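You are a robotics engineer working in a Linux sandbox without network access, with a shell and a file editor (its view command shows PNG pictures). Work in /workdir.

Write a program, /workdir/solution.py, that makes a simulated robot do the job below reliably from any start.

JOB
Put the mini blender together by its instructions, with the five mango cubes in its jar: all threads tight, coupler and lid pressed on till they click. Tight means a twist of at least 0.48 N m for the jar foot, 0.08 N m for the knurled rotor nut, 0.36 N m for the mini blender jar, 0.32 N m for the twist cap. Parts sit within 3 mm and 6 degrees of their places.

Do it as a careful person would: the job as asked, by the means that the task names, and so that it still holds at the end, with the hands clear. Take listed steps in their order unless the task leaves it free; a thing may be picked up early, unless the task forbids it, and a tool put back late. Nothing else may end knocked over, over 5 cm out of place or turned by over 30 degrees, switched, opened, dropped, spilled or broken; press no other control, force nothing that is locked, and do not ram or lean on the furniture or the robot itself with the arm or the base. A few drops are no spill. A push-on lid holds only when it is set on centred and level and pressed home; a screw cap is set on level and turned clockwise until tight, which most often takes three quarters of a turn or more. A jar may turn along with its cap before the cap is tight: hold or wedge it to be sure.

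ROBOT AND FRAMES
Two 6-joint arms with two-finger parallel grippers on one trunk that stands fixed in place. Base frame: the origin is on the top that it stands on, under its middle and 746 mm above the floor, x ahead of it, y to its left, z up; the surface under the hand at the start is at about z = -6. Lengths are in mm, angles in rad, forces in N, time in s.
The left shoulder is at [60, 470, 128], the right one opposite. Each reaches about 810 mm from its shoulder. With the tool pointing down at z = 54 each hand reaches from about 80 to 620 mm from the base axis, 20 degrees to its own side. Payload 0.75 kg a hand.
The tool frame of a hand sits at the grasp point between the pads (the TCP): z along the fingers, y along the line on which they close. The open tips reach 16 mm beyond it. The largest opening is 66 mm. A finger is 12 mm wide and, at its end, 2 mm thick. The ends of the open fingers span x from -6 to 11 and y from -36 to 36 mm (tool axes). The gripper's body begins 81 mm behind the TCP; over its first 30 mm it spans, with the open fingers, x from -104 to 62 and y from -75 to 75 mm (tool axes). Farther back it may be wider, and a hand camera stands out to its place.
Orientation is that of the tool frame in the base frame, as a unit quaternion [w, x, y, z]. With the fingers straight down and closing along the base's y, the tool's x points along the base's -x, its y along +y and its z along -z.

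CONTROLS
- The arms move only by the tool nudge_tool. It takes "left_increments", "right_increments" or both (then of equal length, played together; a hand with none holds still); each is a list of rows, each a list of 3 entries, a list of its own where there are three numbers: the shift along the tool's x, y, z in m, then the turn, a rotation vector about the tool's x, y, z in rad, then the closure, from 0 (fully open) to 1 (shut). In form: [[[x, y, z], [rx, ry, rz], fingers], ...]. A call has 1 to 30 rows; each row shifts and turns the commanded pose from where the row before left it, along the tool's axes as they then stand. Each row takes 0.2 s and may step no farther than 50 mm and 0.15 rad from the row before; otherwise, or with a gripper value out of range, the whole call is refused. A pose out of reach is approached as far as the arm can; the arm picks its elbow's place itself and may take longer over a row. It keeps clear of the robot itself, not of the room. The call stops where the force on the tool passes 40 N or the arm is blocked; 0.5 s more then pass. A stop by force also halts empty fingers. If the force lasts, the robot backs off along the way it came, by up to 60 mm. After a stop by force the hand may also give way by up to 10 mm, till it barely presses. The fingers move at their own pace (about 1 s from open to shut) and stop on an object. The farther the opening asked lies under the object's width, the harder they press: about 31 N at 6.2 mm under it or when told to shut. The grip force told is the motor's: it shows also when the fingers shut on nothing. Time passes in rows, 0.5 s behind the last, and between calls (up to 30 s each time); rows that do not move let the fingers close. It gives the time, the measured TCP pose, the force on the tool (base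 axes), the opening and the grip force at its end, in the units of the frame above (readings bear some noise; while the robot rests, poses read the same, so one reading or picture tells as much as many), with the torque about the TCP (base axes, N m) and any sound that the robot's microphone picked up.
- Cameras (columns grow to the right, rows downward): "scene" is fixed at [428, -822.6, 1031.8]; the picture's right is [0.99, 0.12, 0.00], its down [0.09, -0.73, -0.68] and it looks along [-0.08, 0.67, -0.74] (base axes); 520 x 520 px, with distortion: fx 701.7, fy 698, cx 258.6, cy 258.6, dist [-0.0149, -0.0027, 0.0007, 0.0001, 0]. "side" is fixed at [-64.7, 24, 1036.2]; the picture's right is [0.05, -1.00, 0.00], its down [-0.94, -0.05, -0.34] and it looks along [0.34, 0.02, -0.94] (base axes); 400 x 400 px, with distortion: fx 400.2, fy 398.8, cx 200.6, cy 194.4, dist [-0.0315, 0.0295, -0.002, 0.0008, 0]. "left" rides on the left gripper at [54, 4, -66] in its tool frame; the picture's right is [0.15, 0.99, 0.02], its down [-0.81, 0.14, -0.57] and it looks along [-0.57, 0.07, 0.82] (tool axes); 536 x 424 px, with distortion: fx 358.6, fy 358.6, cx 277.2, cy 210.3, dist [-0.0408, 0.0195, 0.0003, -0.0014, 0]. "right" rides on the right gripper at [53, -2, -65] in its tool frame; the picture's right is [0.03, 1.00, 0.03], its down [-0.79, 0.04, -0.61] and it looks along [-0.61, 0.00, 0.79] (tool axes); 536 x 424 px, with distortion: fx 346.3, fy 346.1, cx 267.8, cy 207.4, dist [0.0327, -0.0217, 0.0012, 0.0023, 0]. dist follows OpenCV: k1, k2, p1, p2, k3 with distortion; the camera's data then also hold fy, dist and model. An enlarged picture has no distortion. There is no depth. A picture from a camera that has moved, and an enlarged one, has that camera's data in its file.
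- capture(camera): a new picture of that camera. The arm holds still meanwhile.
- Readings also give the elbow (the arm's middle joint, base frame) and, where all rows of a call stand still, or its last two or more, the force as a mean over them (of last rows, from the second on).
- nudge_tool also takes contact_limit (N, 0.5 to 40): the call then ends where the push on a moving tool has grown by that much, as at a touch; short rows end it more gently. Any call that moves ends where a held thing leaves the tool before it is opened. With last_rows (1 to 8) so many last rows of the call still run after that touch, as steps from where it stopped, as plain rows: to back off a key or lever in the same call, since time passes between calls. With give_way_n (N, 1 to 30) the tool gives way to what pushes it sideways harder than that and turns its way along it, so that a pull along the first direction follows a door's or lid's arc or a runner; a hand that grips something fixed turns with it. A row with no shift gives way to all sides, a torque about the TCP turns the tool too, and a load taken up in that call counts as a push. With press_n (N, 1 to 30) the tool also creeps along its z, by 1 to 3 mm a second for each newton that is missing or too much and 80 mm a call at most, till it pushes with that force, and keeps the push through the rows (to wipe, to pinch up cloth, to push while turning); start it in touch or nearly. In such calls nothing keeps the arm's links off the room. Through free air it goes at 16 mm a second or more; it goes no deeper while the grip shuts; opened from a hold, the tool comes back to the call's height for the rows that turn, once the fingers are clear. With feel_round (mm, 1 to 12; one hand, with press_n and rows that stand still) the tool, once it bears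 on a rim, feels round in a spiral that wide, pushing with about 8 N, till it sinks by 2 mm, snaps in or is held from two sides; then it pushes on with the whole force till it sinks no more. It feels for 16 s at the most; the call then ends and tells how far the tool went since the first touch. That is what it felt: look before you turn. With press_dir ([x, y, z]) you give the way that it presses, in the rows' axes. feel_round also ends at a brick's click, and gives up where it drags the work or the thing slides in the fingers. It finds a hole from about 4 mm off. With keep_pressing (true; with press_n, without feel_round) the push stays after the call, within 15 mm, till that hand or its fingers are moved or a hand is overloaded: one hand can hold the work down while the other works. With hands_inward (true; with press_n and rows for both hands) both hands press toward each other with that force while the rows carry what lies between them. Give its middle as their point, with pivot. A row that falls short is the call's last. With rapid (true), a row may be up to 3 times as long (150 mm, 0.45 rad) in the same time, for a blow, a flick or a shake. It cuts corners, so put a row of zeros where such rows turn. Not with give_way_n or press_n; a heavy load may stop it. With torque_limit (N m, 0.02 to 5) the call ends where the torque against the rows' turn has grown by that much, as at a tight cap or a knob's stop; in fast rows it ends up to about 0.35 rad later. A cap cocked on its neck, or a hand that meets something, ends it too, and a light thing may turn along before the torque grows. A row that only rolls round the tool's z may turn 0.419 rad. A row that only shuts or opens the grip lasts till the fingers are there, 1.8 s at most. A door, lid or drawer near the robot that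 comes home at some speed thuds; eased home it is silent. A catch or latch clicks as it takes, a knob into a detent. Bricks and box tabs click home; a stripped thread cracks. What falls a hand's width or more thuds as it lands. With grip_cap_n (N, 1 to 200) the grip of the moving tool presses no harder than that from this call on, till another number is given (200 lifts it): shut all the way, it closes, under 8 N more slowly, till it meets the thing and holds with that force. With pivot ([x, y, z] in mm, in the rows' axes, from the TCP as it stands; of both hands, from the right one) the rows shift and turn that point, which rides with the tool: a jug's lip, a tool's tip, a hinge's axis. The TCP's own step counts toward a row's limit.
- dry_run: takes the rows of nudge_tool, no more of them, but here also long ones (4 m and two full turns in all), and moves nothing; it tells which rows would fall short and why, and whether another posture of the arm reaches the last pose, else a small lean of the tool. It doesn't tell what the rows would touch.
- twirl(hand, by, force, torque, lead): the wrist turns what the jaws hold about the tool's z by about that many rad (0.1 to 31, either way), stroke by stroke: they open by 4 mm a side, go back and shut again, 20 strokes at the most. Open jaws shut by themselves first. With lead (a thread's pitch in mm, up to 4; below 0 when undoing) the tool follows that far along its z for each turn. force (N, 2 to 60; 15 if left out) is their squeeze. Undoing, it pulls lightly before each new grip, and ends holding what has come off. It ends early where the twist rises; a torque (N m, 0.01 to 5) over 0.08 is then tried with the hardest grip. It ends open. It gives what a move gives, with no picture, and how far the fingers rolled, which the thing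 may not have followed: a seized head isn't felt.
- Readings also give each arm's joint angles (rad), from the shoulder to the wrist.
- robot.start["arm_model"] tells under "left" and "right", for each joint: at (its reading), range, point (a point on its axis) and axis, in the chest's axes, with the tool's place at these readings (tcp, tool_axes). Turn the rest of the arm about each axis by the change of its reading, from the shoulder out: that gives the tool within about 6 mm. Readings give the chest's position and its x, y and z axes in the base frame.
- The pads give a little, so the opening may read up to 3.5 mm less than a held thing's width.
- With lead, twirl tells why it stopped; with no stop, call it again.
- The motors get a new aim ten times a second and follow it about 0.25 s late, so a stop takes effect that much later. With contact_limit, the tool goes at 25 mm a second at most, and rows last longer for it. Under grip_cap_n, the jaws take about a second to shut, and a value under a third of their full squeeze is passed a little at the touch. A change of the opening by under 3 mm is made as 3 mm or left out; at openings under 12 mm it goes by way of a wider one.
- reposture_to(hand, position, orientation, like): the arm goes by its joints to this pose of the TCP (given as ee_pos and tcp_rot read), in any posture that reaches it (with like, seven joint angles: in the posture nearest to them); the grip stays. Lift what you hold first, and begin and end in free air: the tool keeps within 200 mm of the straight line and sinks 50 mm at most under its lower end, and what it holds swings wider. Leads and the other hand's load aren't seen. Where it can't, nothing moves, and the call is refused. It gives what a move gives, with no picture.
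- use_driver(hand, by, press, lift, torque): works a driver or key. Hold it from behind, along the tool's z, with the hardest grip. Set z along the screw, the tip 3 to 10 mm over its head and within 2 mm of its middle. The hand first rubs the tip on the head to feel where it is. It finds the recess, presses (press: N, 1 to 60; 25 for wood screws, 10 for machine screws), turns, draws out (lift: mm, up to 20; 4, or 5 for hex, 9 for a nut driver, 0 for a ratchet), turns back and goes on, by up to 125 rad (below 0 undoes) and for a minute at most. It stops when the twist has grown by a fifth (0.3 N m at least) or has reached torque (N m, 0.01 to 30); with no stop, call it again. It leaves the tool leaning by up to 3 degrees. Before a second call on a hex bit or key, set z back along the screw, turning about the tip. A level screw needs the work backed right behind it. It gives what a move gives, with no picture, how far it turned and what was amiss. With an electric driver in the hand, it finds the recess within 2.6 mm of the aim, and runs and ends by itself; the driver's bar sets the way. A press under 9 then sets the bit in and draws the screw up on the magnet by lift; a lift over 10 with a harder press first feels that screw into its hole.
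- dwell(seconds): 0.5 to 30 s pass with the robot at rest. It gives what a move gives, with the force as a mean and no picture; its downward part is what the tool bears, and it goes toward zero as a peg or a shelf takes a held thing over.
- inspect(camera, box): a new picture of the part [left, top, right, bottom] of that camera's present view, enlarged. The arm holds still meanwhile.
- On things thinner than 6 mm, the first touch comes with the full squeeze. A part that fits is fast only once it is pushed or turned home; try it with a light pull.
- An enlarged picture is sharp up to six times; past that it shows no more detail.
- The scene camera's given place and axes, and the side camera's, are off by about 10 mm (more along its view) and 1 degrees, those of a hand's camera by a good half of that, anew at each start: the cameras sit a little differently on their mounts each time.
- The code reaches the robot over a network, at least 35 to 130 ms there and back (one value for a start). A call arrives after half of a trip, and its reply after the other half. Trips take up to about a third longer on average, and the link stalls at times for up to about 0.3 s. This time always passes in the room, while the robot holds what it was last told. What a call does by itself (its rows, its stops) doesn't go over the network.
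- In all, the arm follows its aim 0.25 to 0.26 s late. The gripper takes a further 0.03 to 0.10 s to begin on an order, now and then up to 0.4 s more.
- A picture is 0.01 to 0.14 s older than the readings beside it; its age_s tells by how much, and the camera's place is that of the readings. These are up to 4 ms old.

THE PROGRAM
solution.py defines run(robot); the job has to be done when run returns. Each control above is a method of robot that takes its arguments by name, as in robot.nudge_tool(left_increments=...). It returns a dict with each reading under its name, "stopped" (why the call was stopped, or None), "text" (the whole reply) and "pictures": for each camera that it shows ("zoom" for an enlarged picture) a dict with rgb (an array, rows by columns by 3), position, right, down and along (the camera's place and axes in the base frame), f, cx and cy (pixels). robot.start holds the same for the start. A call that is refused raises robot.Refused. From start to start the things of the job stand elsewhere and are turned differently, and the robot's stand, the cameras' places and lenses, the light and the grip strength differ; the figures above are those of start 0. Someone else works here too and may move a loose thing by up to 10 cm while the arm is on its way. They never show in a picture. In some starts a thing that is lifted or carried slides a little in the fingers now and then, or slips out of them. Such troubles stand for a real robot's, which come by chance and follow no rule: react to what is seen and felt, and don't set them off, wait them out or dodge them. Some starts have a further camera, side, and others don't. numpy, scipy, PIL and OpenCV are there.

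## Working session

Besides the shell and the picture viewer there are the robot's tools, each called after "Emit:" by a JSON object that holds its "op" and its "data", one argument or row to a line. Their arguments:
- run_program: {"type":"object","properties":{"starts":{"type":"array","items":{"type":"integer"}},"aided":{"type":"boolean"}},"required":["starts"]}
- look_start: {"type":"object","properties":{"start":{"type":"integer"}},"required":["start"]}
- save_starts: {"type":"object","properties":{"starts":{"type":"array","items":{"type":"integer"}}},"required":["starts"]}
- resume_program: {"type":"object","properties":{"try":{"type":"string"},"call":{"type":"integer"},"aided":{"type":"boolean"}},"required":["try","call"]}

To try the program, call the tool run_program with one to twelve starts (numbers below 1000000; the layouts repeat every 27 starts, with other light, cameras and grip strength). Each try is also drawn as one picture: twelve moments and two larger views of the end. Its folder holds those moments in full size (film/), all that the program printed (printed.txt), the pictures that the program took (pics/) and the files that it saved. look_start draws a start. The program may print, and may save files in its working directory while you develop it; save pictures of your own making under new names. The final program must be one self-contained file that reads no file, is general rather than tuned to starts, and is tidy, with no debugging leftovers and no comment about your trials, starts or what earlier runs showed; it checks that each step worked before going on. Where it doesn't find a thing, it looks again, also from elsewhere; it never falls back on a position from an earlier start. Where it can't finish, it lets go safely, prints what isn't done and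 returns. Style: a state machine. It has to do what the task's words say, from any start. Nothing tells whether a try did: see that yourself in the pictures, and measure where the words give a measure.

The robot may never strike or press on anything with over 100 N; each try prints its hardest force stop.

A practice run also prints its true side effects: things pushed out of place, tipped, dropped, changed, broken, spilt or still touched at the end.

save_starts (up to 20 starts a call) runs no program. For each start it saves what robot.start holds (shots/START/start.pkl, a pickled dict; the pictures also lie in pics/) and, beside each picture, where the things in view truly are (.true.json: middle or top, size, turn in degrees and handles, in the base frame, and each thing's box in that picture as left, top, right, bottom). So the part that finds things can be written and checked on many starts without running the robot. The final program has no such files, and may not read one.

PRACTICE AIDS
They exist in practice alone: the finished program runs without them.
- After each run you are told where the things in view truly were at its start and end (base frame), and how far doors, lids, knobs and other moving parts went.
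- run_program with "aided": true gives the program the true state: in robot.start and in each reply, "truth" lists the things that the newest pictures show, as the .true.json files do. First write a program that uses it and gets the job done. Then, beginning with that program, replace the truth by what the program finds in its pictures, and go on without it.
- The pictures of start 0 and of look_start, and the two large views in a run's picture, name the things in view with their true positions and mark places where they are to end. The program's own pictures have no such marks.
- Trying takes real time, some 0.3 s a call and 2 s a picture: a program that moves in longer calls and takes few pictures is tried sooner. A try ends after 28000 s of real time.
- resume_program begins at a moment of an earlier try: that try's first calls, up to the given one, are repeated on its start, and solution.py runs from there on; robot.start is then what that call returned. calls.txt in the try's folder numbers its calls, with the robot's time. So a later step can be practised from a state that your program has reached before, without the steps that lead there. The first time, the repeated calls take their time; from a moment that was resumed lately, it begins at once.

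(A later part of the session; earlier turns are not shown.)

```bash
cd /workdir && cat src/p70_plans.py; sed -n 1,230p src/p80_job.py
```

```text
# ---------------------------------------------------------------- choosing grips

LEANS = sorted(np.arange(-10, 11) / 10, key=lambda lean: abs(lean - 0.01))
NOTCH = np.pi / 36                          # the step by which turns are planned


class Hold:
    """One arm's grip on a part, at a lean and a turn about the part."""

    def __init__(self, arm, part, grip, lean, scale):
        self.arm, self.part, self.grip, self.lean = arm, part, grip, lean
        self.tool, self.opening = grip.hold(lean, scale)                # the tool's pose on the part
        self.loose, self.turns = grip.loosened(self.opening), grip in part.turning
        self.way = ((part.height - grip.tip) * scale + 20) / np.cos(lean)      # back along the fingers, to be clear

    def about(self, angle):
        hold = copy(self)
        hold.tool = spin(angle) @ self.tool
        return hold

    def is_shut_on_part(self):
        if self.grip.inside:
            return self.opening - 9 < self.arm.opening < min(self.opening + 9, OPENING - 0.7)
        return max(self.opening - 4.5, self.opening / 3) < self.arm.opening < self.opening + 3


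class Planner:
    """Chooses holds that the arms reach and that have room."""

    def __init__(self, room):
        self.room = room
        self.body = np.vstack([block.skin for block in HAND_BODY])

    def holds(self, part, grips, arms):
        """The ways to hold a part, the most upright first."""
        holds = [Hold(arm, part, grip, lean, self.room.scale) for lean in LEANS for grip in grips for arm in arms
                 if grip.leans[0] <= lean <= grip.leans[1]]
        return [hold for hold in holds if hold.loose > 12]

    def strokes(self, hold, frame, rise=0.0):
        """For each notch of a hold's turn about a part on the blender, how many notches on it is still possible."""
        arm, obstacles = hold.arm, Obstacles(self.room.bodies())
        tools = [frame @ spin(k * NOTCH) @ hold.tool for k in range(72)]
        possible = [min(arm.leeway(tool), arm.leeway(raised(tool, rise)), arm.leeway(backed(tool, hold.way))) > 0
                    and obstacles.gap(tool, self.body) > 8 for tool in tools]
        return np.array([np.argmin(np.roll(possible, -k - 1)[::-1]) for k in range(72)])

    def stroke(self, arm, centre, most, step=NOTCH):
        """The tool's poses on a clockwise turn from where it is, as far as it can go."""
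        start, tools = arm.true_pose(arm.aim), []
        things, other_hand, skin = Obstacles(self.room.bodies()), Obstacles(self.room.other[arm].bodies()), arm.skin
        for angle in np.arange(step, most, step):
            tool = turned(start, centre, angle)
            if arm.leeway(tool) < -0.03 or things.gap(tool, self.body) < 5 or other_hand.gap(tool, skin) < -3:
                break
            tools.append(tool)
        return tools

    @staticmethod
    def merit(hold, notches, turn):
        return min(notches * NOTCH, turn * hold.turns + 0.4) - 1.5 * abs(hold.lean) - hold.grip.drawback

    def for_picking(self, thing):
        """The best hold for taking a loose thing up and bringing it to its seat."""
        room, part, best = self.room, thing.part, (-np.inf, None)
        around, below = Obstacles(room.bodies(but=thing)), Obstacles(room.bodies() + [room.floor])
        for hold in self.holds(part, part.grips, room.arms):
            blind = 1 - room.cameras[hold.arm].covers(drum(0.7 * part.girth, 0, 0), hold.tool)
            drawback = 2 * blind + 2 * (hold.arm is not room.nearer_arm(thing.place))
            if self.merit(hold, 72, part.turn) - drawback < best[0] or apart(hold.arm.shoulder, thing.place) > 720:
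                continue
            notches = 72 if part is CUBE else self.strokes(hold, room.seat(part), part.entry + 4).max()
            for option in [hold.about(np.radians(yaw)) for yaw in hold.grip.yaws if notches]:
                tool = thing.frame @ option.tool
                tools = tool, backed(tool, hold.way), raised(tool, 30)
                leeway = min(hold.arm.leeway(tool) for tool in tools)
                if leeway > 0:
                    skin = np.vstack([finger.skin for finger in fingers(hold.loose)])
                    gap = min(min(around.gap(tool, skin), below.gap(tool, self.body) - 8) for tool in tools)
                    merit = self.merit(hold, notches, part.turn) - drawback
                    merit += 0.5 * min(leeway - 0.5, 0) + 0.15 * min(gap - 9, 0)
                    best = max(best, (merit, option), key=lambda item: item[0]) if gap > -3 else best
        if not best[1]:
            raise Trouble("no hand gets at it")
        #D log('plan', part.name, best[1].arm.name, 'lean', best[1].lean, 'merit', round(best[0], 2))
        return best[1]

    def for_placing(self, hold):
        """The turn with which a held part is best set on its seat: with room to screw, and in the other hand's view."""
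        part, seat = hold.part, self.room.seat(hold.part)
        notches = self.strokes(hold, seat, part.entry + 4)
        sight = unit((self.room.other[hold.arm].frame - seat)[:2, 3])

        def merit(k):
            tool = seat @ spin(k * NOTCH) @ hold.tool
            return (self.merit(hold, notches[k], part.turn) + min(hold.arm.leeway(tool), 0.3)
                    - 18 / part.girth * abs(tool[:2, 1] @ sight))

        if not notches.any():
            raise Trouble("its seat is out of reach")
        return spin(max(np.flatnonzero(notches), key=merit) * NOTCH)

    def for_turning(self, part, frame, turn):
        """The best hold for turning a part on the blender by an angle."""
        itself, options = Obstacles([(part.body, np.eye(4))]), []
        for hold in self.holds(part, part.turning, self.room.arms):
            notches = self.strokes(hold, frame)
            options += [(self.merit(hold, notches[yaw // 5], turn), hold, yaw) for yaw in hold.grip.yaws
                        if notches[yaw // 5] > 2 and itself.gap(spin(np.radians(yaw)) @ hold.tool, self.body) > 3]
        if not options:
            raise Trouble("no hand gets at it")
        _, hold, yaw = max(options, key=lambda option: option[0])
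        #D log('plan turn', part.name, hold.arm.name, 'lean', hold.lean, 'grip', hold.grip.width, 'merit', _)
        return hold.about(np.radians(yaw))

    def for_steadying(self, part, turner, tools):
        """The other hand's hold on a part under the one being turned, clear of most of the turning hand's poses."""
        room, seat, options = self.room, self.room.seat(part), []
        turning = [Obstacles([(block, tool) for block in HAND_BODY + fingers(turner.loose)]) for tool in tools[::2]]
        for lean in (-0.9, -1.1, -1.3):
            hold = Hold(room.other[turner.arm], part, part.grips[0], lean, room.scale)
            skin = np.vstack([self.body] + [finger.skin for finger in fingers(hold.opening)])
            for k in np.flatnonzero(self.strokes(hold, seat)):
                option = hold.about(k * NOTCH)
                gaps = np.minimum.accumulate([hand.gap(seat @ option.tool, skin) for hand in turning])
                if gaps[0] > 0:
                    options.append((np.clip(gaps, -1, 8).sum() + hold.arm.leeway(seat @ option.tool) + lean, option))
        if not options:
            raise Trouble(f"the other hand does not get at the {part.name}")
        return max(options, key=lambda option: option[0])[1]

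    def for_filling(self, arm, opening):
        """The hold that reaches farthest into the jar with the fingers opened so far."""
        seat = self.room.seat(JAR)
        options = [hold.about(bearing(seat[:3, 3] - arm.shoulder)) for hold in self.holds(JAR, MOUTH, [arm])
                   if hold.opening > opening + 8]
        for hold in sorted(options, key=lambda hold: hold.grip.tip):
            if min(arm.leeway(backed(seat @ hold.tool, way)) for way in (0, hold.way + 15)) > 0:
                return hold
        raise Trouble("the jar is out of reach")


# ---------------------------------------------------------------- the job

MOST_TROUBLES = 10                          # for one part


class Job:
    """A state machine: each state is a method that returns the next one."""

    def __init__(self, robot):
        self.link = Link(robot)
        self.room = Room(self.link)
        self.finder, self.planner = Finder(self.room), Planner(self.room)
        self.to_do = list(STEPS)
        self.engaged = []                   # the holds whose fingers are at a part
        self.hold = None                    # the newest hold on the part in work
        self.in_hand = None                 # that part's pose in the tool frame
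        self.on_seat = None                 # the turn with which it is set on its seat
        self.centre = None                  # the point about which it is screwed
        self.lost_cubes = 0
        self.begin_part()

    def begin_part(self):
        self.thing = None                   # the part in work, where it was last let go or seen
        self.carried = False
        self.room.set_in = None
        self.turned = 0.0
        self.troubles = 0

    @property
    def part(self):
        return self.to_do[0]

    @property
    def arm(self):
        return self.hold.arm

    @property
    def fastening(self):
        return {"press": self.press, "screw": self.screw}.get(self.part.fastening, self.check)

    def work(self, state):
        while state:
            #D enter(self, state)
            try:
                state = state()
            except Trouble as trouble:
                print(f"{self.part.name}, {state.__name__}: {trouble}")
                self.troubles += 1
                state = state if state in (self.calibrate, self.take_stock) else self.recover
            if state and self.troubles >= MOST_TROUBLES:
                state = self.finish

    # ------------------------------------------------------------ handling

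    def take(self, hold, frame):
        """Shut a hand on a part that stands still; returns the part's pose in the tool frame."""
        arm, part = hold.arm, hold.part
        arm.jaws = hold.loose
        self.room.travel(arm, backed(frame @ hold.tool, hold.way))
        seen = self.room.cameras[arm].look_for(part.shape.sized(self.room.scale), frame, 7)
        if not seen.support:
            raise Trouble("it is not where it was")
        frame = upright(Estimate(frame, [1.5, 1.5, 1, 0.002, 0.002, 0.1]).refined(seen).frame)
        #D log('take', part.name, off(part, frame), round(seen.support, 2))
        tool = frame @ hold.tool
        arm.settle(backed(tool, hold.way - 8), 1.5, 3, 0.03)
        self.engaged.append(hold)
        for way in (6, 0):
            arm.move(backed(tool, way), 5)
            if arm.miss(backed(tool, way))[:3] @ tool[:3, 2] > 8:
                raise Trouble("the fingers met something")
            if way:
                arm.settle(backed(tool, way), 0.8, 1.2)
        #D before = arm.miss(tool)[:3]
        arm.grip(OPENING if hold.grip.inside else 0, hold.grip.force)
        #D log('  gripped', arm.opening, round(hold.opening, 1), before.round(1), arm.miss(tool)[:3].round(1))
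        if not hold.is_shut_on_part():
            raise Trouble("the fingers missed it")
        centred = np.eye(3)[:2] if hold.grip.inside else tool[None, :3, 1]
        return inverse(arm.frame) @ shift(*-centred.T @ centred @ arm.miss(tool)[:3]) @ frame

    def let_go(self):
        """Open the hands that are at a part, and draw them back."""
        holds, self.engaged, self.carried = self.engaged, [], False
        for hold in holds:
            hold.arm.relax()
        for hold in holds:
            hold.arm.load = hold.arm.load[:0]
            hold.arm.grip(hold.loose)
        for hold in holds[::-1]:
            hold.arm.anchor()
            hold.arm.move(backed(hold.arm.frame, hold.way), 6)

    def watch(self, arm):
        """Bring an arm's camera to look at the seat from beside the other hand's work."""
        seat, tip = self.room.seat(self.part), self.part.grips[0].tip
        busy = [(WORKSPACE, shift(*place + tip * UP)) for place in (seat[:3, 3], self.thing.place)]
        arm.jaws = OPENING
        distance, lean = [(320, 0.5), (280, 0.8), (350, 0.3)][self.troubles % 3]
        return self.room.face(arm, seat[:3, 3] + 10 * UP, distance, lean, avoid=busy)

    def find_seat(self, arm):
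        """Make sure with one arm's camera of where the blender stands."""
        room = self.room
        for _ in range(3):
            found = self.watch(arm).look_for(room.stack_shape(self.part), room.seat(self.part), 20)
            if found.support:
                room.base.frame = shift(*found.place[:2], room.base.place[2])
                #D log('seat', off(BASE, room.base.frame), round(found.support, 2))
                return
            self.finder.find_base(arm)
        raise Trouble("its seat is not to be seen")

    def held(self, slip=1.0):
        """Where the held part should be by now, give or take some slip."""
        tool = self.arm.frame
        frame, lever = tool @ self.in_hand, np.eye(6)
        lever[:3, 3:] = np.cross(np.eye(3), frame[:3, 3] - apply(tool, TIP)).T
        doubt = np.diag([2 * slip, 0.5, 2 * slip, 0.02, 0.05 * slip, 0.03]) ** 2
        return Estimate(frame, lever @ rotated(doubt, tool[:3, :3]) @ lever.T)

    def measure(self, expected, radius=6):
        """Where the part and its seat are, by both cameras."""
        room, height = self.room, self.part.seat * self.room.scale
        shape, stack = self.part.shape.sized(room.scale), room.stack_shape(self.part)
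        seat = Estimate(shift(*room.base.place[:2], room.table + height), [4, 4, 1, 0.006, 0.006, 0.1])

        def seen_by(camera):
            part = camera.look_for(shape, expected.frame, radius, 0.08, behind=[(stack, seat.frame)])
            under = camera.look_for(stack, seat.frame, radius + 4, behind=[(shape, expected.frame)])
            return part, under if seat.agrees(under) else unseen(seat.frame)

        own, other = seen_by(room.cameras[self.arm]), seen_by(room.cameras[room.other[self.arm]])
        part, seat = fused([expected.refined(own[0]), seat.refined(own[1])], other)
        part.support = (own[0].support + other[0].support) / 2
        room.base.frame = shift(*seat.place - height * UP)
        #D measured(self, expected, own, other, part, seat)
        return part, seat

    def has_slid(self):
        """Search for a part that may have slid and swung in the fingers, and note its new pose."""
        room, part, expected = self.room, self.part, self.held(slip=5)
        shape, tip = part.shape.sized(room.scale), self.arm.frame @ shift(*TIP)
        swings = sorted(np.arange(-0.6, 0.6, 5 / (part.height + part.girth + 20)), key=abs)
        guesses = [tip @ pose(rot(angle * Y_AXIS)) @ inverse(tip) @ expected.frame for angle in swings]
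        points = np.vstack([apply(guess, shape.points) for guess in guesses])
        views = [camera.look(points, 15, [(room.stack_shape(part), room.seat(part))])
                 for camera in room.cameras.values()]
        options = [expected.frame] + [expected.refined(match(view, shape, guesses, 14, 0.05)).frame for view in views]
        fits = [[match(view, shape, [option], 4, 0.02) for view in views] for option in options]
        supports = np.array([[found.support for found in pair] for pair in fits])
        best = supports.sum(1).argmax()
        #D log('  slid?', supports.round(2).tolist(), [twist_of(inverse(tip) @ o @ inverse(options[0]) @ tip).round(2) for o in options[1:]])
        if (supports[best] - supports[0]).sum() < 0.1 or supports[best].max() < shape.enough:
            return False
        for found in fits[best]:
            expected = expected.refined(found) if found.support > shape.enough else expected
        self.in_hand = inverse(self.arm.frame) @ expected.frame
        return True

    def measure_held(self):
        """Bring the held part's pose in the hand up to date; returns its offset from its seat."""
        if not self.hold.is_shut_on_part():
            raise Trouble("it is no longer in the fingers")
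        found, seat = self.measure(self.held())
        if found.support < self.part.sure and self.has_slid():
            found, seat = self.measure(self.held())
        if not seat.support or not found.support:
            raise Trouble("it is not seen over its seat")
        self.in_hand = inverse(self.arm.frame) @ found.frame
        return found.place - seat.place

    def above(self, height):
        """The tool's pose with the held part at a height over its seat."""
        return raised(self.room.seat(self.part) @ self.on_seat @ inverse(self.in_hand), height * self.room.scale)

    def release(self):
        """Let the part go where it is set in; returns where it and its seat are seen then."""
        if self.hold in self.engaged:
            self.thing.frame = upright(self.held().frame)
            self.room.base.frame = shift(*self.thing.place[:2], self.room.base.place[2])
            if self.part.fastening in ("lay", "drop"):
                self.thing.frame[2, 3] = self.room.seat(self.part)[2, 3]
        self.let_go()
        found, seat = self.measure(Estimate(self.thing.frame, [4, 4, 4, 0.05, 0.05, 1]), 8)
        if not found.support:
            raise Trouble("it is not seen on its seat")
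        self.thing.frame = upright(found.frame)
        return found, seat

    def turn(self, tools, **options):
        """Turn the held part through these poses of the tool, pressing it down; returns why it stopped."""
        arm, before = self.arm, self.arm.frame
        stopped = arm.send(arm.route(tools), press=self.part.push, at=self.centre, **options)
        self.turned += (0.3 - rotvec(arm.frame[:3, :3] @ before[:3, :3].T)[2]) % (2 * np.pi) - 0.3
        if stopped and "torque" not in stopped:
            raise Trouble(stopped)
        return stopped

    # ------------------------------------------------------------ states

    def calibrate(self):
        room = self.room
        self.finder.find_mounts()
        self.finder.find_base(room.arms[0])
        for arm in room.arms:
            self.finder.survey_base(arm)
            room.park(arm)
        room.table = room.base.place[2]
        room.fixtures.append((LEAFLET, room.base.frame))
        return self.take_stock

    def take_stock(self):
        room = self.room
        self.finder.take_stock(self.to_do)
        if not any(thing.part is JAR for thing in room.loose):
            raise Trouble("the jar is not to be found")
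        room.floor = TRAYS, shift(z=room.table)
        for thing in [thing for thing in room.loose if thing.part in (FOOT, LID)]:
            for roll in (-1.2, 1.2):
                self.finder.calibrate_on(room.nearer_arm(thing.place), thing, (210, 0.05, roll), 18)
        room.base.frame = shift(*room.survey[room.base])
        room.table = room.base.place[2]
        return self.find

    def find(self):
        room, last_seen = self.room, [self.thing.place[:2]] if self.thing else []
        for _ in range(4):
            self.finder.take_stock([self.part], last_seen)
            things = [thing for thing in room.loose if thing.part is self.part]
```

```bash
cd /workdir && sed -n 231,440p src/p80_job.py; cat tools/dev.py; cat tools/sum.sh
```

```text
            if not things:
                break
            self.thing = max(things, key=lambda thing: thing.score)
            if self.finder.locate(room.nearer_arm(self.thing.place), self.thing):
                return self.pick
            last_seen = [self.thing.place[:2]]
        if self.part is CUBE and self.lost_cubes >= self.to_do.count(CUBE):
            print("A cube that slipped is not on the table; it is taken to have fallen into the jar.")
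            return self.go_on
        raise Trouble("it is not to be found")

    def pick(self):
        room = self.room
        self.hold = self.planner.for_picking(self.thing)
        self.find_seat(room.other[self.arm])
        self.in_hand = self.take(self.hold, self.thing.frame)
        room.loose.remove(self.thing)
        self.carried = True
        self.arm.load = apply(self.in_hand, self.part.body.skin * room.scale)
        self.arm.move(raised(self.arm.frame, 30), 8)
        return self.fill if self.part is CUBE else self.place

    def place(self):
        """Line the held part up over its seat, with the fingertips clear of that too."""
        arm, part = self.arm, self.part
        self.hold.tool = inverse(self.in_hand)
        self.on_seat = self.planner.for_placing(self.hold)
        self.room.travel(arm, self.above(part.entry + 20 + part.height / 8))
        self.measure_held()
        for _ in range(4):
            lowest = apply(inverse(self.in_hand), finger_corners(0, 1))[:, 2].min(initial=0)
            tool = self.above(part.entry + 4 - lowest)
            if arm.leeway(tool) < -0.06:
                return self.put_back
            arm.move(tool, 5)
            arm.settle(tool, 0.6 * part.play)
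            aside = np.hypot(*self.measure_held()[:2])
            if aside < part.play and tilt_of(self.held().frame) < 0.06:
                break
        if aside > 2 * part.play:
            raise Trouble("it does not line up")
        return self.check if part.fastening == "drop" else self.lower

    def lower(self):
        """Lower the held part till it bears on its seat."""
        room, arm, part = self.room, self.arm, self.part
        self.link.heard = ""
        for height in np.arange(part.rests - 5, part.entry + 2, 5)[::-1]:
            arm.move(self.above(height), 2)
            reached = -arm.miss(self.above(0))[2] / room.scale
            #D log('  lower', round(height, 1), 'reached', round(reached, 1), arm.miss(self.above(0))[:2].round(1), truly(part).split(' yaw')[0])
            if reached > height + 7:
                break
        offset = self.measure_held()
        if np.hypot(*offset[:2]) > 2 * part.play or offset[2] > (part.rests + part.entry) / 2 + 0.5:
            raise Trouble("it does not go in")
        self.carried, room.set_in, self.thing.frame = False, self.thing, upright(self.held().frame)
        return self.fastening if self.hold.turns else self.regrip

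    def press(self):
        arm, joints = self.arm, self.arm.joints
        for force in (12, 20, 26, 32):
            if "snap" in self.link.heard or arm.send([joints], 3, 0, force, self.held().place):
                break
            #D log('  press', force, self.link.heard, arm.reading('wrist_force'), (self.held().frame - self.room.seat(self.part))[:3, 3])
        if "snap" not in self.link.heard:
            raise Trouble("it does not click")
        return self.check

    def screw(self):
        """One brisk stroke, which ends where the twist rises."""
        arm, part = self.arm, self.part
        self.centre = apply(arm.frame @ self.in_hand, self.hold.grip.tip * UP)
        arm.go([arm.joints], eager=0, press=part.push, at=self.centre)
        if part is CAP and len(self.engaged) == 1:
            steadying = self.planner.for_steadying(LID, self.hold, self.planner.stroke(arm, self.centre, part.turn))
            self.take(steadying, self.room.seat(LID))
        stroke = self.planner.stroke(arm, self.centre, 2 * np.pi, NOTCH if part is NUT else NOTCH / 2)
        stopped = self.turn(stroke, torque_limit=max(part.twist / 4, 0.06))
        #D log('  stroke', len(stroke), stopped, 'turned', round(np.degrees(self.turned)), 'M', arm.reading('torque'), arm.opening, (self.held().frame - self.room.seat(part))[:3, 3].round(1), truly(part))
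        if self.turned > 1.3 * part.turn + 4:
            self.turned = 0.0
            raise Trouble("it does not get tight")
        return self.tighten if stopped else self.regrip

    def tighten(self):
        """Turn on in small steps till the twist is surely high enough, or stays high."""
        arm, twists = self.arm, []
        friction = 0.05 + 0.25 * abs(np.sin(self.hold.lean))       # what the joints may add to the reading
        arm.go([arm.joints], eager=0, press=self.part.push, at=self.centre)
        for tool in self.planner.stroke(arm, self.centre, 0.9, NOTCH / 4):
            self.turn([tool], rest=0)
            twists.append(arm.reading("torque")[2] - self.part.twist)
            #D TW.append((round(twists[-1] + self.part.twist, 2).item(), round(np.degrees(self.turned))))
            if twists[-1] > friction or np.sum(np.greater(twists, 0)) > 8:
                #D log('  tight', TW, arm.opening, truly(self.part)); TW.clear()
                return self.check
            if len(twists) > 5 and max(twists[-6:]) < -self.part.twist / 2:
                #D log('  loose', TW, arm.opening, truly(self.part)); TW.clear()
                return self.screw
        #D log('  not tight', TW, arm.opening, truly(self.part)); TW.clear()
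        return self.regrip

    def regrip(self):
        self.release()
        watcher = self.room.other[self.arm]
        self.hold = self.planner.for_turning(self.part, self.thing.frame, max(self.part.turn - self.turned, 1.2))
        self.in_hand = inverse(self.hold.tool)
        if self.arm is watcher:
            self.watch(self.room.other[watcher])
        self.in_hand = self.take(self.hold, self.thing.frame)
        return self.fastening

    def check(self):
        found, seat = self.release()
        aside = apart(found.place, seat.place) if seat.support else 0
        amiss = max(aside / 3, abs(found.place[2] - seat.place[2]) / 2.7, tilt_of(found.frame) / 0.1)
        if amiss > (2 if self.part.fastening == "press" else 1):       # a click tells more than a picture
            raise Trouble("it does not sit right")
        self.room.built.append(self.part)
        return self.go_on

    def fill(self):
        """Lower a cube into the jar and let it go there."""
        room, arm = self.room, self.arm
        opening = self.hold.opening + 6
        mouth = self.planner.for_filling(arm, opening)
        room.travel(arm, backed(room.seat(JAR) @ mouth.tool, mouth.way + 15))
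        if not self.measure(self.held())[1].support:
            raise Trouble("the jar is not where it was")
        tool = room.seat(JAR) @ mouth.tool
        arm.settle(backed(tool, mouth.way), 1.5, 3, 0.03)
        arm.move(tool, 6)
        if not self.hold.is_shut_on_part():
            raise Trouble("it is no longer in the fingers")
        self.hold.loose, self.hold.way = opening, mouth.way
        self.let_go()
        return self.go_on

    def go_on(self):
        self.to_do.pop(0)
        self.begin_part()
        return self.find if self.to_do else self.finish

    def recover(self):
        """Get back to a state from which the part in work can be tried again."""
        for arm in self.room.arms:
            at_part = any(hold.arm is arm for hold in self.engaged)
            if self.carried if at_part else arm.ran_into_something:
                arm.relax()
                arm.move(raised(arm.frame, 35), 6)
        if self.carried:
            if self.hold.is_shut_on_part():
                self.find_seat(self.room.other[self.arm])
                return self.put_back if self.troubles % 4 == 0 else self.fill if self.part is CUBE else self.place
            self.thing.frame = self.held().frame
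            self.lost_cubes += self.part is CUBE
        self.let_go()
        on_blender = self.thing and apart(self.thing.place, self.room.base.place) < BASE.girth
        return self.review if on_blender and self.part is not CUBE else self.find

    def review(self):
        """See whether the part, which no hand holds, is on its seat."""
        room, part = self.room, self.part
        room.set_in, self.thing.frame = self.thing, room.seat(part)
        room.park(self.arm)
        self.find_seat(room.other[self.arm])
        self.thing.frame = room.seat(part)
        is_there = self.finder.locate(self.arm, self.thing)
        if is_there and apart(self.thing.place, room.base.place) < 5:
            return self.check if self.fastening == self.check else self.regrip
        room.set_in = None
        room.loose += [self.thing] * is_there
        return self.pick if is_there else self.find

    def put_back(self):
        """Set the carried part down where it was taken."""
        tool = self.thing.frame @ inverse(self.in_hand)
        self.room.travel(self.arm, raised(tool, 30))
        self.arm.move(tool, 5)
        self.let_go()
        self.room.loose.append(self.thing)
        self.troubles += 1
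        return self.find

    def finish(self):
        """Put down what is still held, take the hands away and tell what is left."""
        try:
            if self.carried:
                self.put_back()
            self.let_go()
            for arm in self.room.arms:
                self.room.park(arm)
        except Trouble as trouble:
            print(f"The hands could not be taken away: {trouble}")
        print("Not done: " + ", ".join(part.name for part in self.to_do) if self.to_do else "The blender is together.")


def run(robot):
    job = Job(robot)
    job.work(job.calibrate)


# ---------------------------------------------------------------- DEV HARNESS (not in the final program)
import pickle, sys, os, types, time, builtins, traceback
np.set_printoptions(precision=2,suppress=True,linewidth=240)
TRUE={BASE:'mini blender base',COUPLER:'drive coupler',FOOT:'jar foot',ROTOR:'four-winged rotor',NUT:'knurled rotor nut',RING:'sealing ring',JAR:'mini blender jar',LID:'mini blender lid',CAP:'twist cap',CUBE:'mango cube'}
SKIP=[]; TW=[]; SPY=None; LOGF=None; RESUME=None; STOP=None; FIX=None; T0=time.time()
class Done(Exception): pass
def log(*a):
    if LOGF is None: return builtins.print(*a)
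    builtins.print(f'[{SPY.n}]',*a,file=LOGF,flush=True)
def print(*a,**k):
    builtins.print(*a,**k)
    if LOGF: log('!!',*a)
class Spy:
    def __init__(s,robot,n=0):
        s.r=robot; s.start=robot.start; s.Refused=robot.Refused; s.n=n; s.truth={}; s.cubes=[]; s.note(robot.start); s.f=open('log.pkl','wb'); s.v=open('views.pkl','wb'); s.pics=0; s.t=0
    def note(s,r):
        for t in r.get('truth') or []:
            s.truth[t['name']]=t
            if t['name']=='mango cube': s.cubes=[c for c in s.cubes if np.linalg.norm(np.subtract(c['centre'],t['centre']))>12]+[t]
    def __getattr__(s,name):
        def f(**k):
            r=getattr(s.r,name)(**k); s.n+=1; s.note(r); s.pics+=name in('inspect','capture'); s.t=r.get('time_s',s.t)
            pickle.dump((s.n,name,k,{a:b for a,b in r.items() if a not in('pictures','text')}),s.f); s.f.flush()
            known=('time_s','left_','right_','chest','truth','pictures','text','stopped','left joints','right joints','stops so far','head pan')
            ex={a:b for a,b in r.items() if not a.startswith(known)}
            if r['stopped'] or (ex and name not in('inspect','capture')): log('   >>',name,r['stopped'] or '',ex or '')
            return r
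        return f
def true_frame(t):
    c=np.array(t['centre'],float); c[2]-=t['size'][2]/2; y=np.radians(t['yaw']); c[2]=(c[2]+t['foot_top_z'][0])/2
    if t['name']=='mini blender jar': c-=heading(y)*(t['size'][0]-t['size'][1])/2
    return pose(rot(y*UP),c)
def off(part,frame):
    T=SPY.cubes if part is CUBE else [SPY.truth[TRUE[part]]] if TRUE[part] in SPY.truth else []
    if not T: return f'at {frame[:3,3].round(1)}'
    return f'at {frame[:3,3].round(1)} off {min((frame[:3,3]-true_frame(t)[:3,3] for t in T),key=np.linalg.norm).round(1)}'
def truly(part):
    t,b=SPY.truth.get(TRUE[part]),SPY.truth.get(TRUE[BASE])
    if not t or not b: return ''
    l=SPY.truth.get(TRUE[LID]) if part is CAP else None
    return f"TRUE {((true_frame(t)-true_frame(b))[:3,3]-part.seat*JOB.room.scale*UP).round(1)} yaw {t['yaw']:.0f} tilt {t['tilt']} base yaw {b['yaw']:.0f} tilt {b['tilt']} {b['centre'][:2]}"+(f" lid yaw {l['yaw']:.0f}" if l else '')
def measured(job,expected,own,other,part,seat):
    rel=lambda a,b:f'{(a.place-b.place).round(1)}({a.support:.2f})' if a.support else '--'
    log('  measure',job.part.name,'rel',(part.place-seat.place).round(1),'tilt',np.degrees(part.frame[:2,2]).round(1),'| moved',(part.place-expected.place).round(1),'own',rel(own[0],part),rel(own[1],seat),'other',rel(other[0],part),rel(other[1],seat),truly(job.part))
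def named(o):
    for k,v in globals().items():
        if v is o: return k
class _P(pickle.Pickler):
    def persistent_id(s,o):
        if o is SPY: return 'robot'
        if isinstance(o,(type,types.FunctionType)) and globals().get(o.__name__) is o and o.__module__==_P.__module__: return o.__name__
        if isinstance(o,(Part,Block)): return named(o)
        if isinstance(o,np.ndarray) and o.size>100000: return 'None'
class _U(pickle.Unpickler):
    def persistent_load(s,p): return SPY if p=='robot' else globals().get(p)
def keep(view,**k):
    B=[(b.faces,f) if isinstance(b,Block) else (b,f) for b,f in view.blockers]
    _P(SPY.v).dump(dict(n=SPY.n,pic=SPY.pics-1,frame=view.frame,blockers=B,truth=dict(SPY.truth),cubes=SPY.cubes,state=STATE,part=JOB.to_do and JOB.part,built=list(JOB.room.built),scale=JOB.room.scale,**k)); SPY.v.flush()
def seen(camera,view,shape,guess,found,radius,tilt,any_turn):
    kind=[p for p in TRUE if p.shape.rings is shape.rings and p.shape.lumps is shape.lumps]
    keep(view,kind=kind[0] if kind else None,shape=None if kind else shape,guess=guess,found=found,args=(radius,tilt,any_turn),hand=camera.arm.name)
    if found.support<shape.enough: log('   unseen',camera.arm.name,kind[0].name if kind else 'stack',round(found.support,2))
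def scanned(view,centre,hints): keep(view,kind='scan',centre=centre,hints=hints)
def draw(view,items,name): pass
def enter(job,state):
    global JOB,STATE
    JOB=job; STATE=state.__name__
    os.makedirs('ck',exist_ok=True)
    if not os.path.exists(f'ck/{SPY.n}.pkl'):
        with open(f'ck/{SPY.n}.pkl','wb') as f: _P(f).dump((job,state.__name__))
    tag=f"{job.part.name if job.to_do else ''}:{STATE}"
    log('==',tag,f'sim {SPY.t:.0f}s real {time.time()-T0:.0f}s cpu {time.process_time():.0f}s')
    if STOP and STOP in tag and SPY.n>(RESUME[1] if RESUME else 0): raise Done
def run(robot):
    global SPY,LOGF
    LOGF=open('dev.txt','w'); SPY=Spy(robot,RESUME[1] if RESUME else 0)
    if RESUME:
        job,state=_U(open(f'/workdir/runs/{RESUME[0]}/ck/{RESUME[1]}.pkl','rb')).load()
        if FIX: state=FIX(job) or state
    else:
        job,state=Job(SPY),'calibrate'
        for p in SKIP: job.to_do.remove(p)
    try: job.work(getattr(job,state))
    except Done: pass
    except Exception: log(traceback.format_exc()); raise
#!/bin/bash
# sum.sh runprefix : troubles and end of each try
for d in /workdir/runs/$1*; do echo "-- $(basename $d): $(grep '==' $d/dev.txt | tail -1)"; grep -e '!!' -e Error $d/dev.txt | sed -E 's/; the commanded pose is now the measured one//; s/!! //' | cut -c1-150; done
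```

```bash
cd /workdir && grep -h "take mango" runs/052*/dev.txt | awk '{print $NF}' | sort -n | head -8 | tr '\n' ' '; echo; grep -h "tight \[" runs/052*/dev.txt | grep -v "not tight" | sed -E 's/.*(\([^()]*\), \([^()]*\), \([^()]*\)\]) /\1 /' | cut -c1-190; grep -n "not seen over\|does not get at" runs/052_start1/dev.txt
```

```text
0.46 0.5 0.51 0.52 0.59 0.6 0.61 0.63 
(0.62, 88), (0.66, 89), (0.59, 90)] 59.8 TRUE [ 0.   0.  -2.2] yaw -148 tilt 0 base yaw 96 tilt 0 [318.0, 90.0]
(0.18, 1916), (0.16, 1918), (0.19, 1918)] 17.7 TRUE [0.  0.  0.2] yaw -162 tilt 0 base yaw 96 tilt 0 [318.0, 90.0]
(0.13, 274), (0.34, 274), (0.52, 274)] 51.0 TRUE [ 0.8  0.6 -0.3] yaw -35 tilt 0 base yaw 96 tilt 0 [318.0, 90.0]
(0.32, 76), (0.42, 77), (0.5, 78)] 7.8 TRUE [-1.   1.  -0.3] yaw -151 tilt 0 base yaw 94 tilt 0 [317.0, 89.0] lid yaw -102
(0.62, 95), (0.69, 95), (0.71, 96)] 57.7 TRUE [ 1.   0.  -1.3] yaw 144 tilt 1 base yaw -124 tilt 1 [373.0, 9.0]
(0.19, 2310), (0.21, 2311), (0.19, 2312)] 16.2 TRUE [0.  0.  0.4] yaw 4 tilt 0 base yaw -125 tilt 0 [372.0, 9.0]
(0.46, 289), (0.52, 290), (0.66, 290)] 50.5 TRUE [ 0.9 -0.   0. ] yaw -93 tilt 0 base yaw -140 tilt 0 [358.0, 8.0]
(0.41, 74), (0.53, 74), (0.67, 75)] 7.4 TRUE [-1.   0.  -0.3] yaw 30 tilt 0 base yaw -141 tilt 0 [358.0, 8.0] lid yaw 48
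(0.52, 98), (0.62, 99), (0.75, 100)] 61.2 TRUE [ 0.   0.  -2.2] yaw -138 tilt 0 base yaw 68 tilt 0 [350.0, 80.0]
(0.15, 1941), (0.14, 1942), (0.18, 1943)] 16.7 TRUE [0.  0.  0.1] yaw 171 tilt 0 base yaw 67 tilt 0 [348.0, 79.0]
(0.06, 274), (0.33, 274), (0.57, 274)] 51.3 TRUE [ 0.6 -0.2 -0.2] yaw 140 tilt 0 base yaw 66 tilt 0 [348.0, 79.0]
(0.36, 72), (0.45, 74), (0.6, 74)] 38.8 TRUE [ 0.   0.  -0.6] yaw -154 tilt 0 base yaw 66 tilt 0 [348.0, 79.0] lid yaw 24
(0.64, 97), (0.7, 98), (0.75, 99)] 61.9 TRUE [ 1.  -1.  -1.5] yaw 96 tilt 1 base yaw -127 tilt 1 [382.0, 39.0]
(0.14, 2112), (0.15, 2113), (0.2, 2114)] 16.5 TRUE [0.  0.  0.3] yaw -116 tilt 0 base yaw -133 tilt 0 [376.0, 39.0]
[706]   tight [(0.65, 279)] 46.5 TRUE [ 0.9 -0.5  0. ] yaw 156 tilt 0 base yaw -137 tilt 0 [376.0, 42.0]
(0.45, 72), (0.44, 73), (0.47, 74)] 7.6 TRUE [ 0.   0.  -0.3] yaw 27 tilt 0 base yaw -137 tilt 0 [376.0, 43.0] lid yaw -117
(0.43, 94), (0.59, 94), (0.77, 95)] 63.4 TRUE [ 0.   0.  -1.8] yaw -153 tilt 0 base yaw -20 tilt 0 [379.0, 25.0]
(0.16, 1885), (0.16, 1886), (0.22, 1887)] 17.5 TRUE [0.  0.  0.1] yaw 10 tilt 0 base yaw -22 tilt 0 [377.0, 24.0]
(0.25, 289), (0.52, 290), (0.62, 290)] 52.3 TRUE [ 0.  -0.5 -0.1] yaw 90 tilt 0 base yaw -33 tilt 0 [367.0, 21.0]
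(0.65, 98), (0.68, 99), (0.7, 100)] 59.1 TRUE [ 0.   0.  -1.9] yaw 158 tilt 0 base yaw -151 tilt 0 [305.0, -8.0]
(0.15, 2217), (0.14, 2218), (0.18, 2219)] 17.9 TRUE [0.  0.  0.1] yaw -15 tilt 0 base yaw -151 tilt 0 [306.0, -8.0]
(0.53, 274), (0.59, 275), (0.68, 276)] 48.4 TRUE [-0.1 -0.5 -0. ] yaw -156 tilt 0 base yaw -152 tilt 0 [305.0, -8.0]
(0.45, 73), (0.45, 74), (0.67, 75)] 7.6 TRUE [ 0.   0.  -0.4] yaw -138 tilt 0 base yaw -151 tilt 0 [305.0, -8.0] lid yaw 58
(0.69, 126), (0.6, 128), (0.74, 128)] 57.5 TRUE [ 0.  -1.  -1.7] yaw -102 tilt 0 base yaw 157 tilt 0 [408.0, 51.0]
(0.2, 2023), (0.19, 2023), (0.24, 2024)] 16.6 TRUE [0.  0.  0.5] yaw -68 tilt 0 base yaw 157 tilt 0 [408.0, 50.0]
[650]   tight [(0.65, 276)] 42.9 TRUE [0.9 0.3 0.1] yaw 80 tilt 1 base yaw 155 tilt 0 [407.0, 49.0]
(0.48, 70), (0.47, 71), (0.47, 73)] 7.3 TRUE [ 0.   0.  -0.1] yaw 23 tilt 0 base yaw 155 tilt 0 [406.0, 49.0] lid yaw 163
(0.67, 103), (0.68, 105), (0.74, 105)] 58.0 TRUE [ 0.   0.  -1.5] yaw -149 tilt 1 base yaw 119 tilt 1 [395.0, 48.0]
(0.07, 2612), (0.13, 2613), (0.2, 2614)] 17.3 TRUE [0.  0.  0.5] yaw -151 tilt 0 base yaw 119 tilt 0 [394.0, 49.0]
(0.56, 285), (0.62, 286), (0.6, 287)] 45.0 TRUE [ 0.9 -2.2 -0.9] yaw -74 tilt 1 base yaw 110 tilt 1 [398.0, 56.0]
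(0.54, 66), (0.53, 67), (0.52, 68)] 38.9 TRUE [ 0.   0.  -0.4] yaw 112 tilt 0 base yaw 110 tilt 0 [398.0, 56.0] lid yaw -41
(0.67, 88), (0.69, 89), (0.64, 90)] 63.3 TRUE [ 0.   0.  -1.5] yaw 162 tilt 0 base yaw -34 tilt 0 [353.0, 67.0]
(0.09, 2361), (0.16, 2362), (0.17, 2363)] 18.5 TRUE [0.  0.  0.8] yaw 3 tilt 0 base yaw -34 tilt 0 [353.0, 67.0]
(0.32, 274), (0.59, 274), (0.65, 276)] 53.5 TRUE [-0.3 -0.3  0.8] yaw -20 tilt 0 base yaw -34 tilt 0 [353.0, 67.0]
(0.5, 69), (0.48, 70), (0.49, 71)] 8.0 TRUE [ 0.  -1.   0.5] yaw -149 tilt 0 base yaw -34 tilt 0 [353.0, 67.0] lid yaw 176
(0.6, 91), (0.67, 92), (0.61, 93)] 61.2 TRUE [ 0.  0. -2.] yaw -20 tilt 0 base yaw 51 tilt 0 [354.0, 20.0]
(0.17, 2341), (0.16, 2343), (0.2, 2344)] 18.0 TRUE [0.  0.  0.4] yaw 122 tilt 0 base yaw 51 tilt 0 [353.0, 20.0]
[656]   tight [(0.68, 274)] 48.6 TRUE [ 0.8 -0.4 -0.2] yaw -50 tilt 0 base yaw 51 tilt 0 [353.0, 20.0]
(0.45, 72), (0.47, 74), (0.46, 75)] 8.1 TRUE [-1.  0.  0.] yaw -147 tilt 0 base yaw 51 tilt 0 [354.0, 20.0] lid yaw 178
(0.7, 86), (0.68, 87), (0.72, 88)] 60.1 TRUE [ 0.  -1.  -1.7] yaw 33 tilt 0 base yaw -136 tilt 0 [326.0, 58.0]
[447]   tight [(0.11, 1892), (0.2, 1893)] 16.8 TRUE [0.  0.  0.3] yaw 31 tilt 0 base yaw -136 tilt 0 [325.0, 58.0]
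(0.37, 278), (0.47, 279), (0.62, 279)] 53.1 TRUE [ 0.9 -0.2  0.4] yaw 130 tilt 0 base yaw -141 tilt 0 [320.0, 58.0]
(0.5, 155), (0.56, 156), (0.54, 157)] 8.2 TRUE [-1.   1.   0.6] yaw 130 tilt 1 base yaw -142 tilt 0 [320.0, 58.0] lid yaw -166
(0.61, 90), (0.58, 92), (0.79, 92)] 59.1 TRUE [ 0.  0. -2.] yaw -141 tilt 0 base yaw 66 tilt 0 [278.0, -47.0]
(0.11, 2216), (0.09, 2217), (0.17, 2218)] 17.3 TRUE [ 0.   0.  -0.3] yaw 69 tilt 0 base yaw 65 tilt 0 [278.0, -47.0]
(0.18, 275), (0.35, 275), (0.53, 276)] 51.6 TRUE [ 0.1 -0.6 -0.5] yaw 112 tilt 0 base yaw 63 tilt 0 [279.0, -48.0]
(0.34, 73), (0.38, 74), (0.54, 74)] 7.8 TRUE [ 0.  -1.  -0.2] yaw 48 tilt 0 base yaw 63 tilt 0 [278.0, -49.0] lid yaw 146
465:[726] !! lid, place: it is not seen over its seat
531:[848] !! twist cap, screw: the other hand does not get at the lid
```

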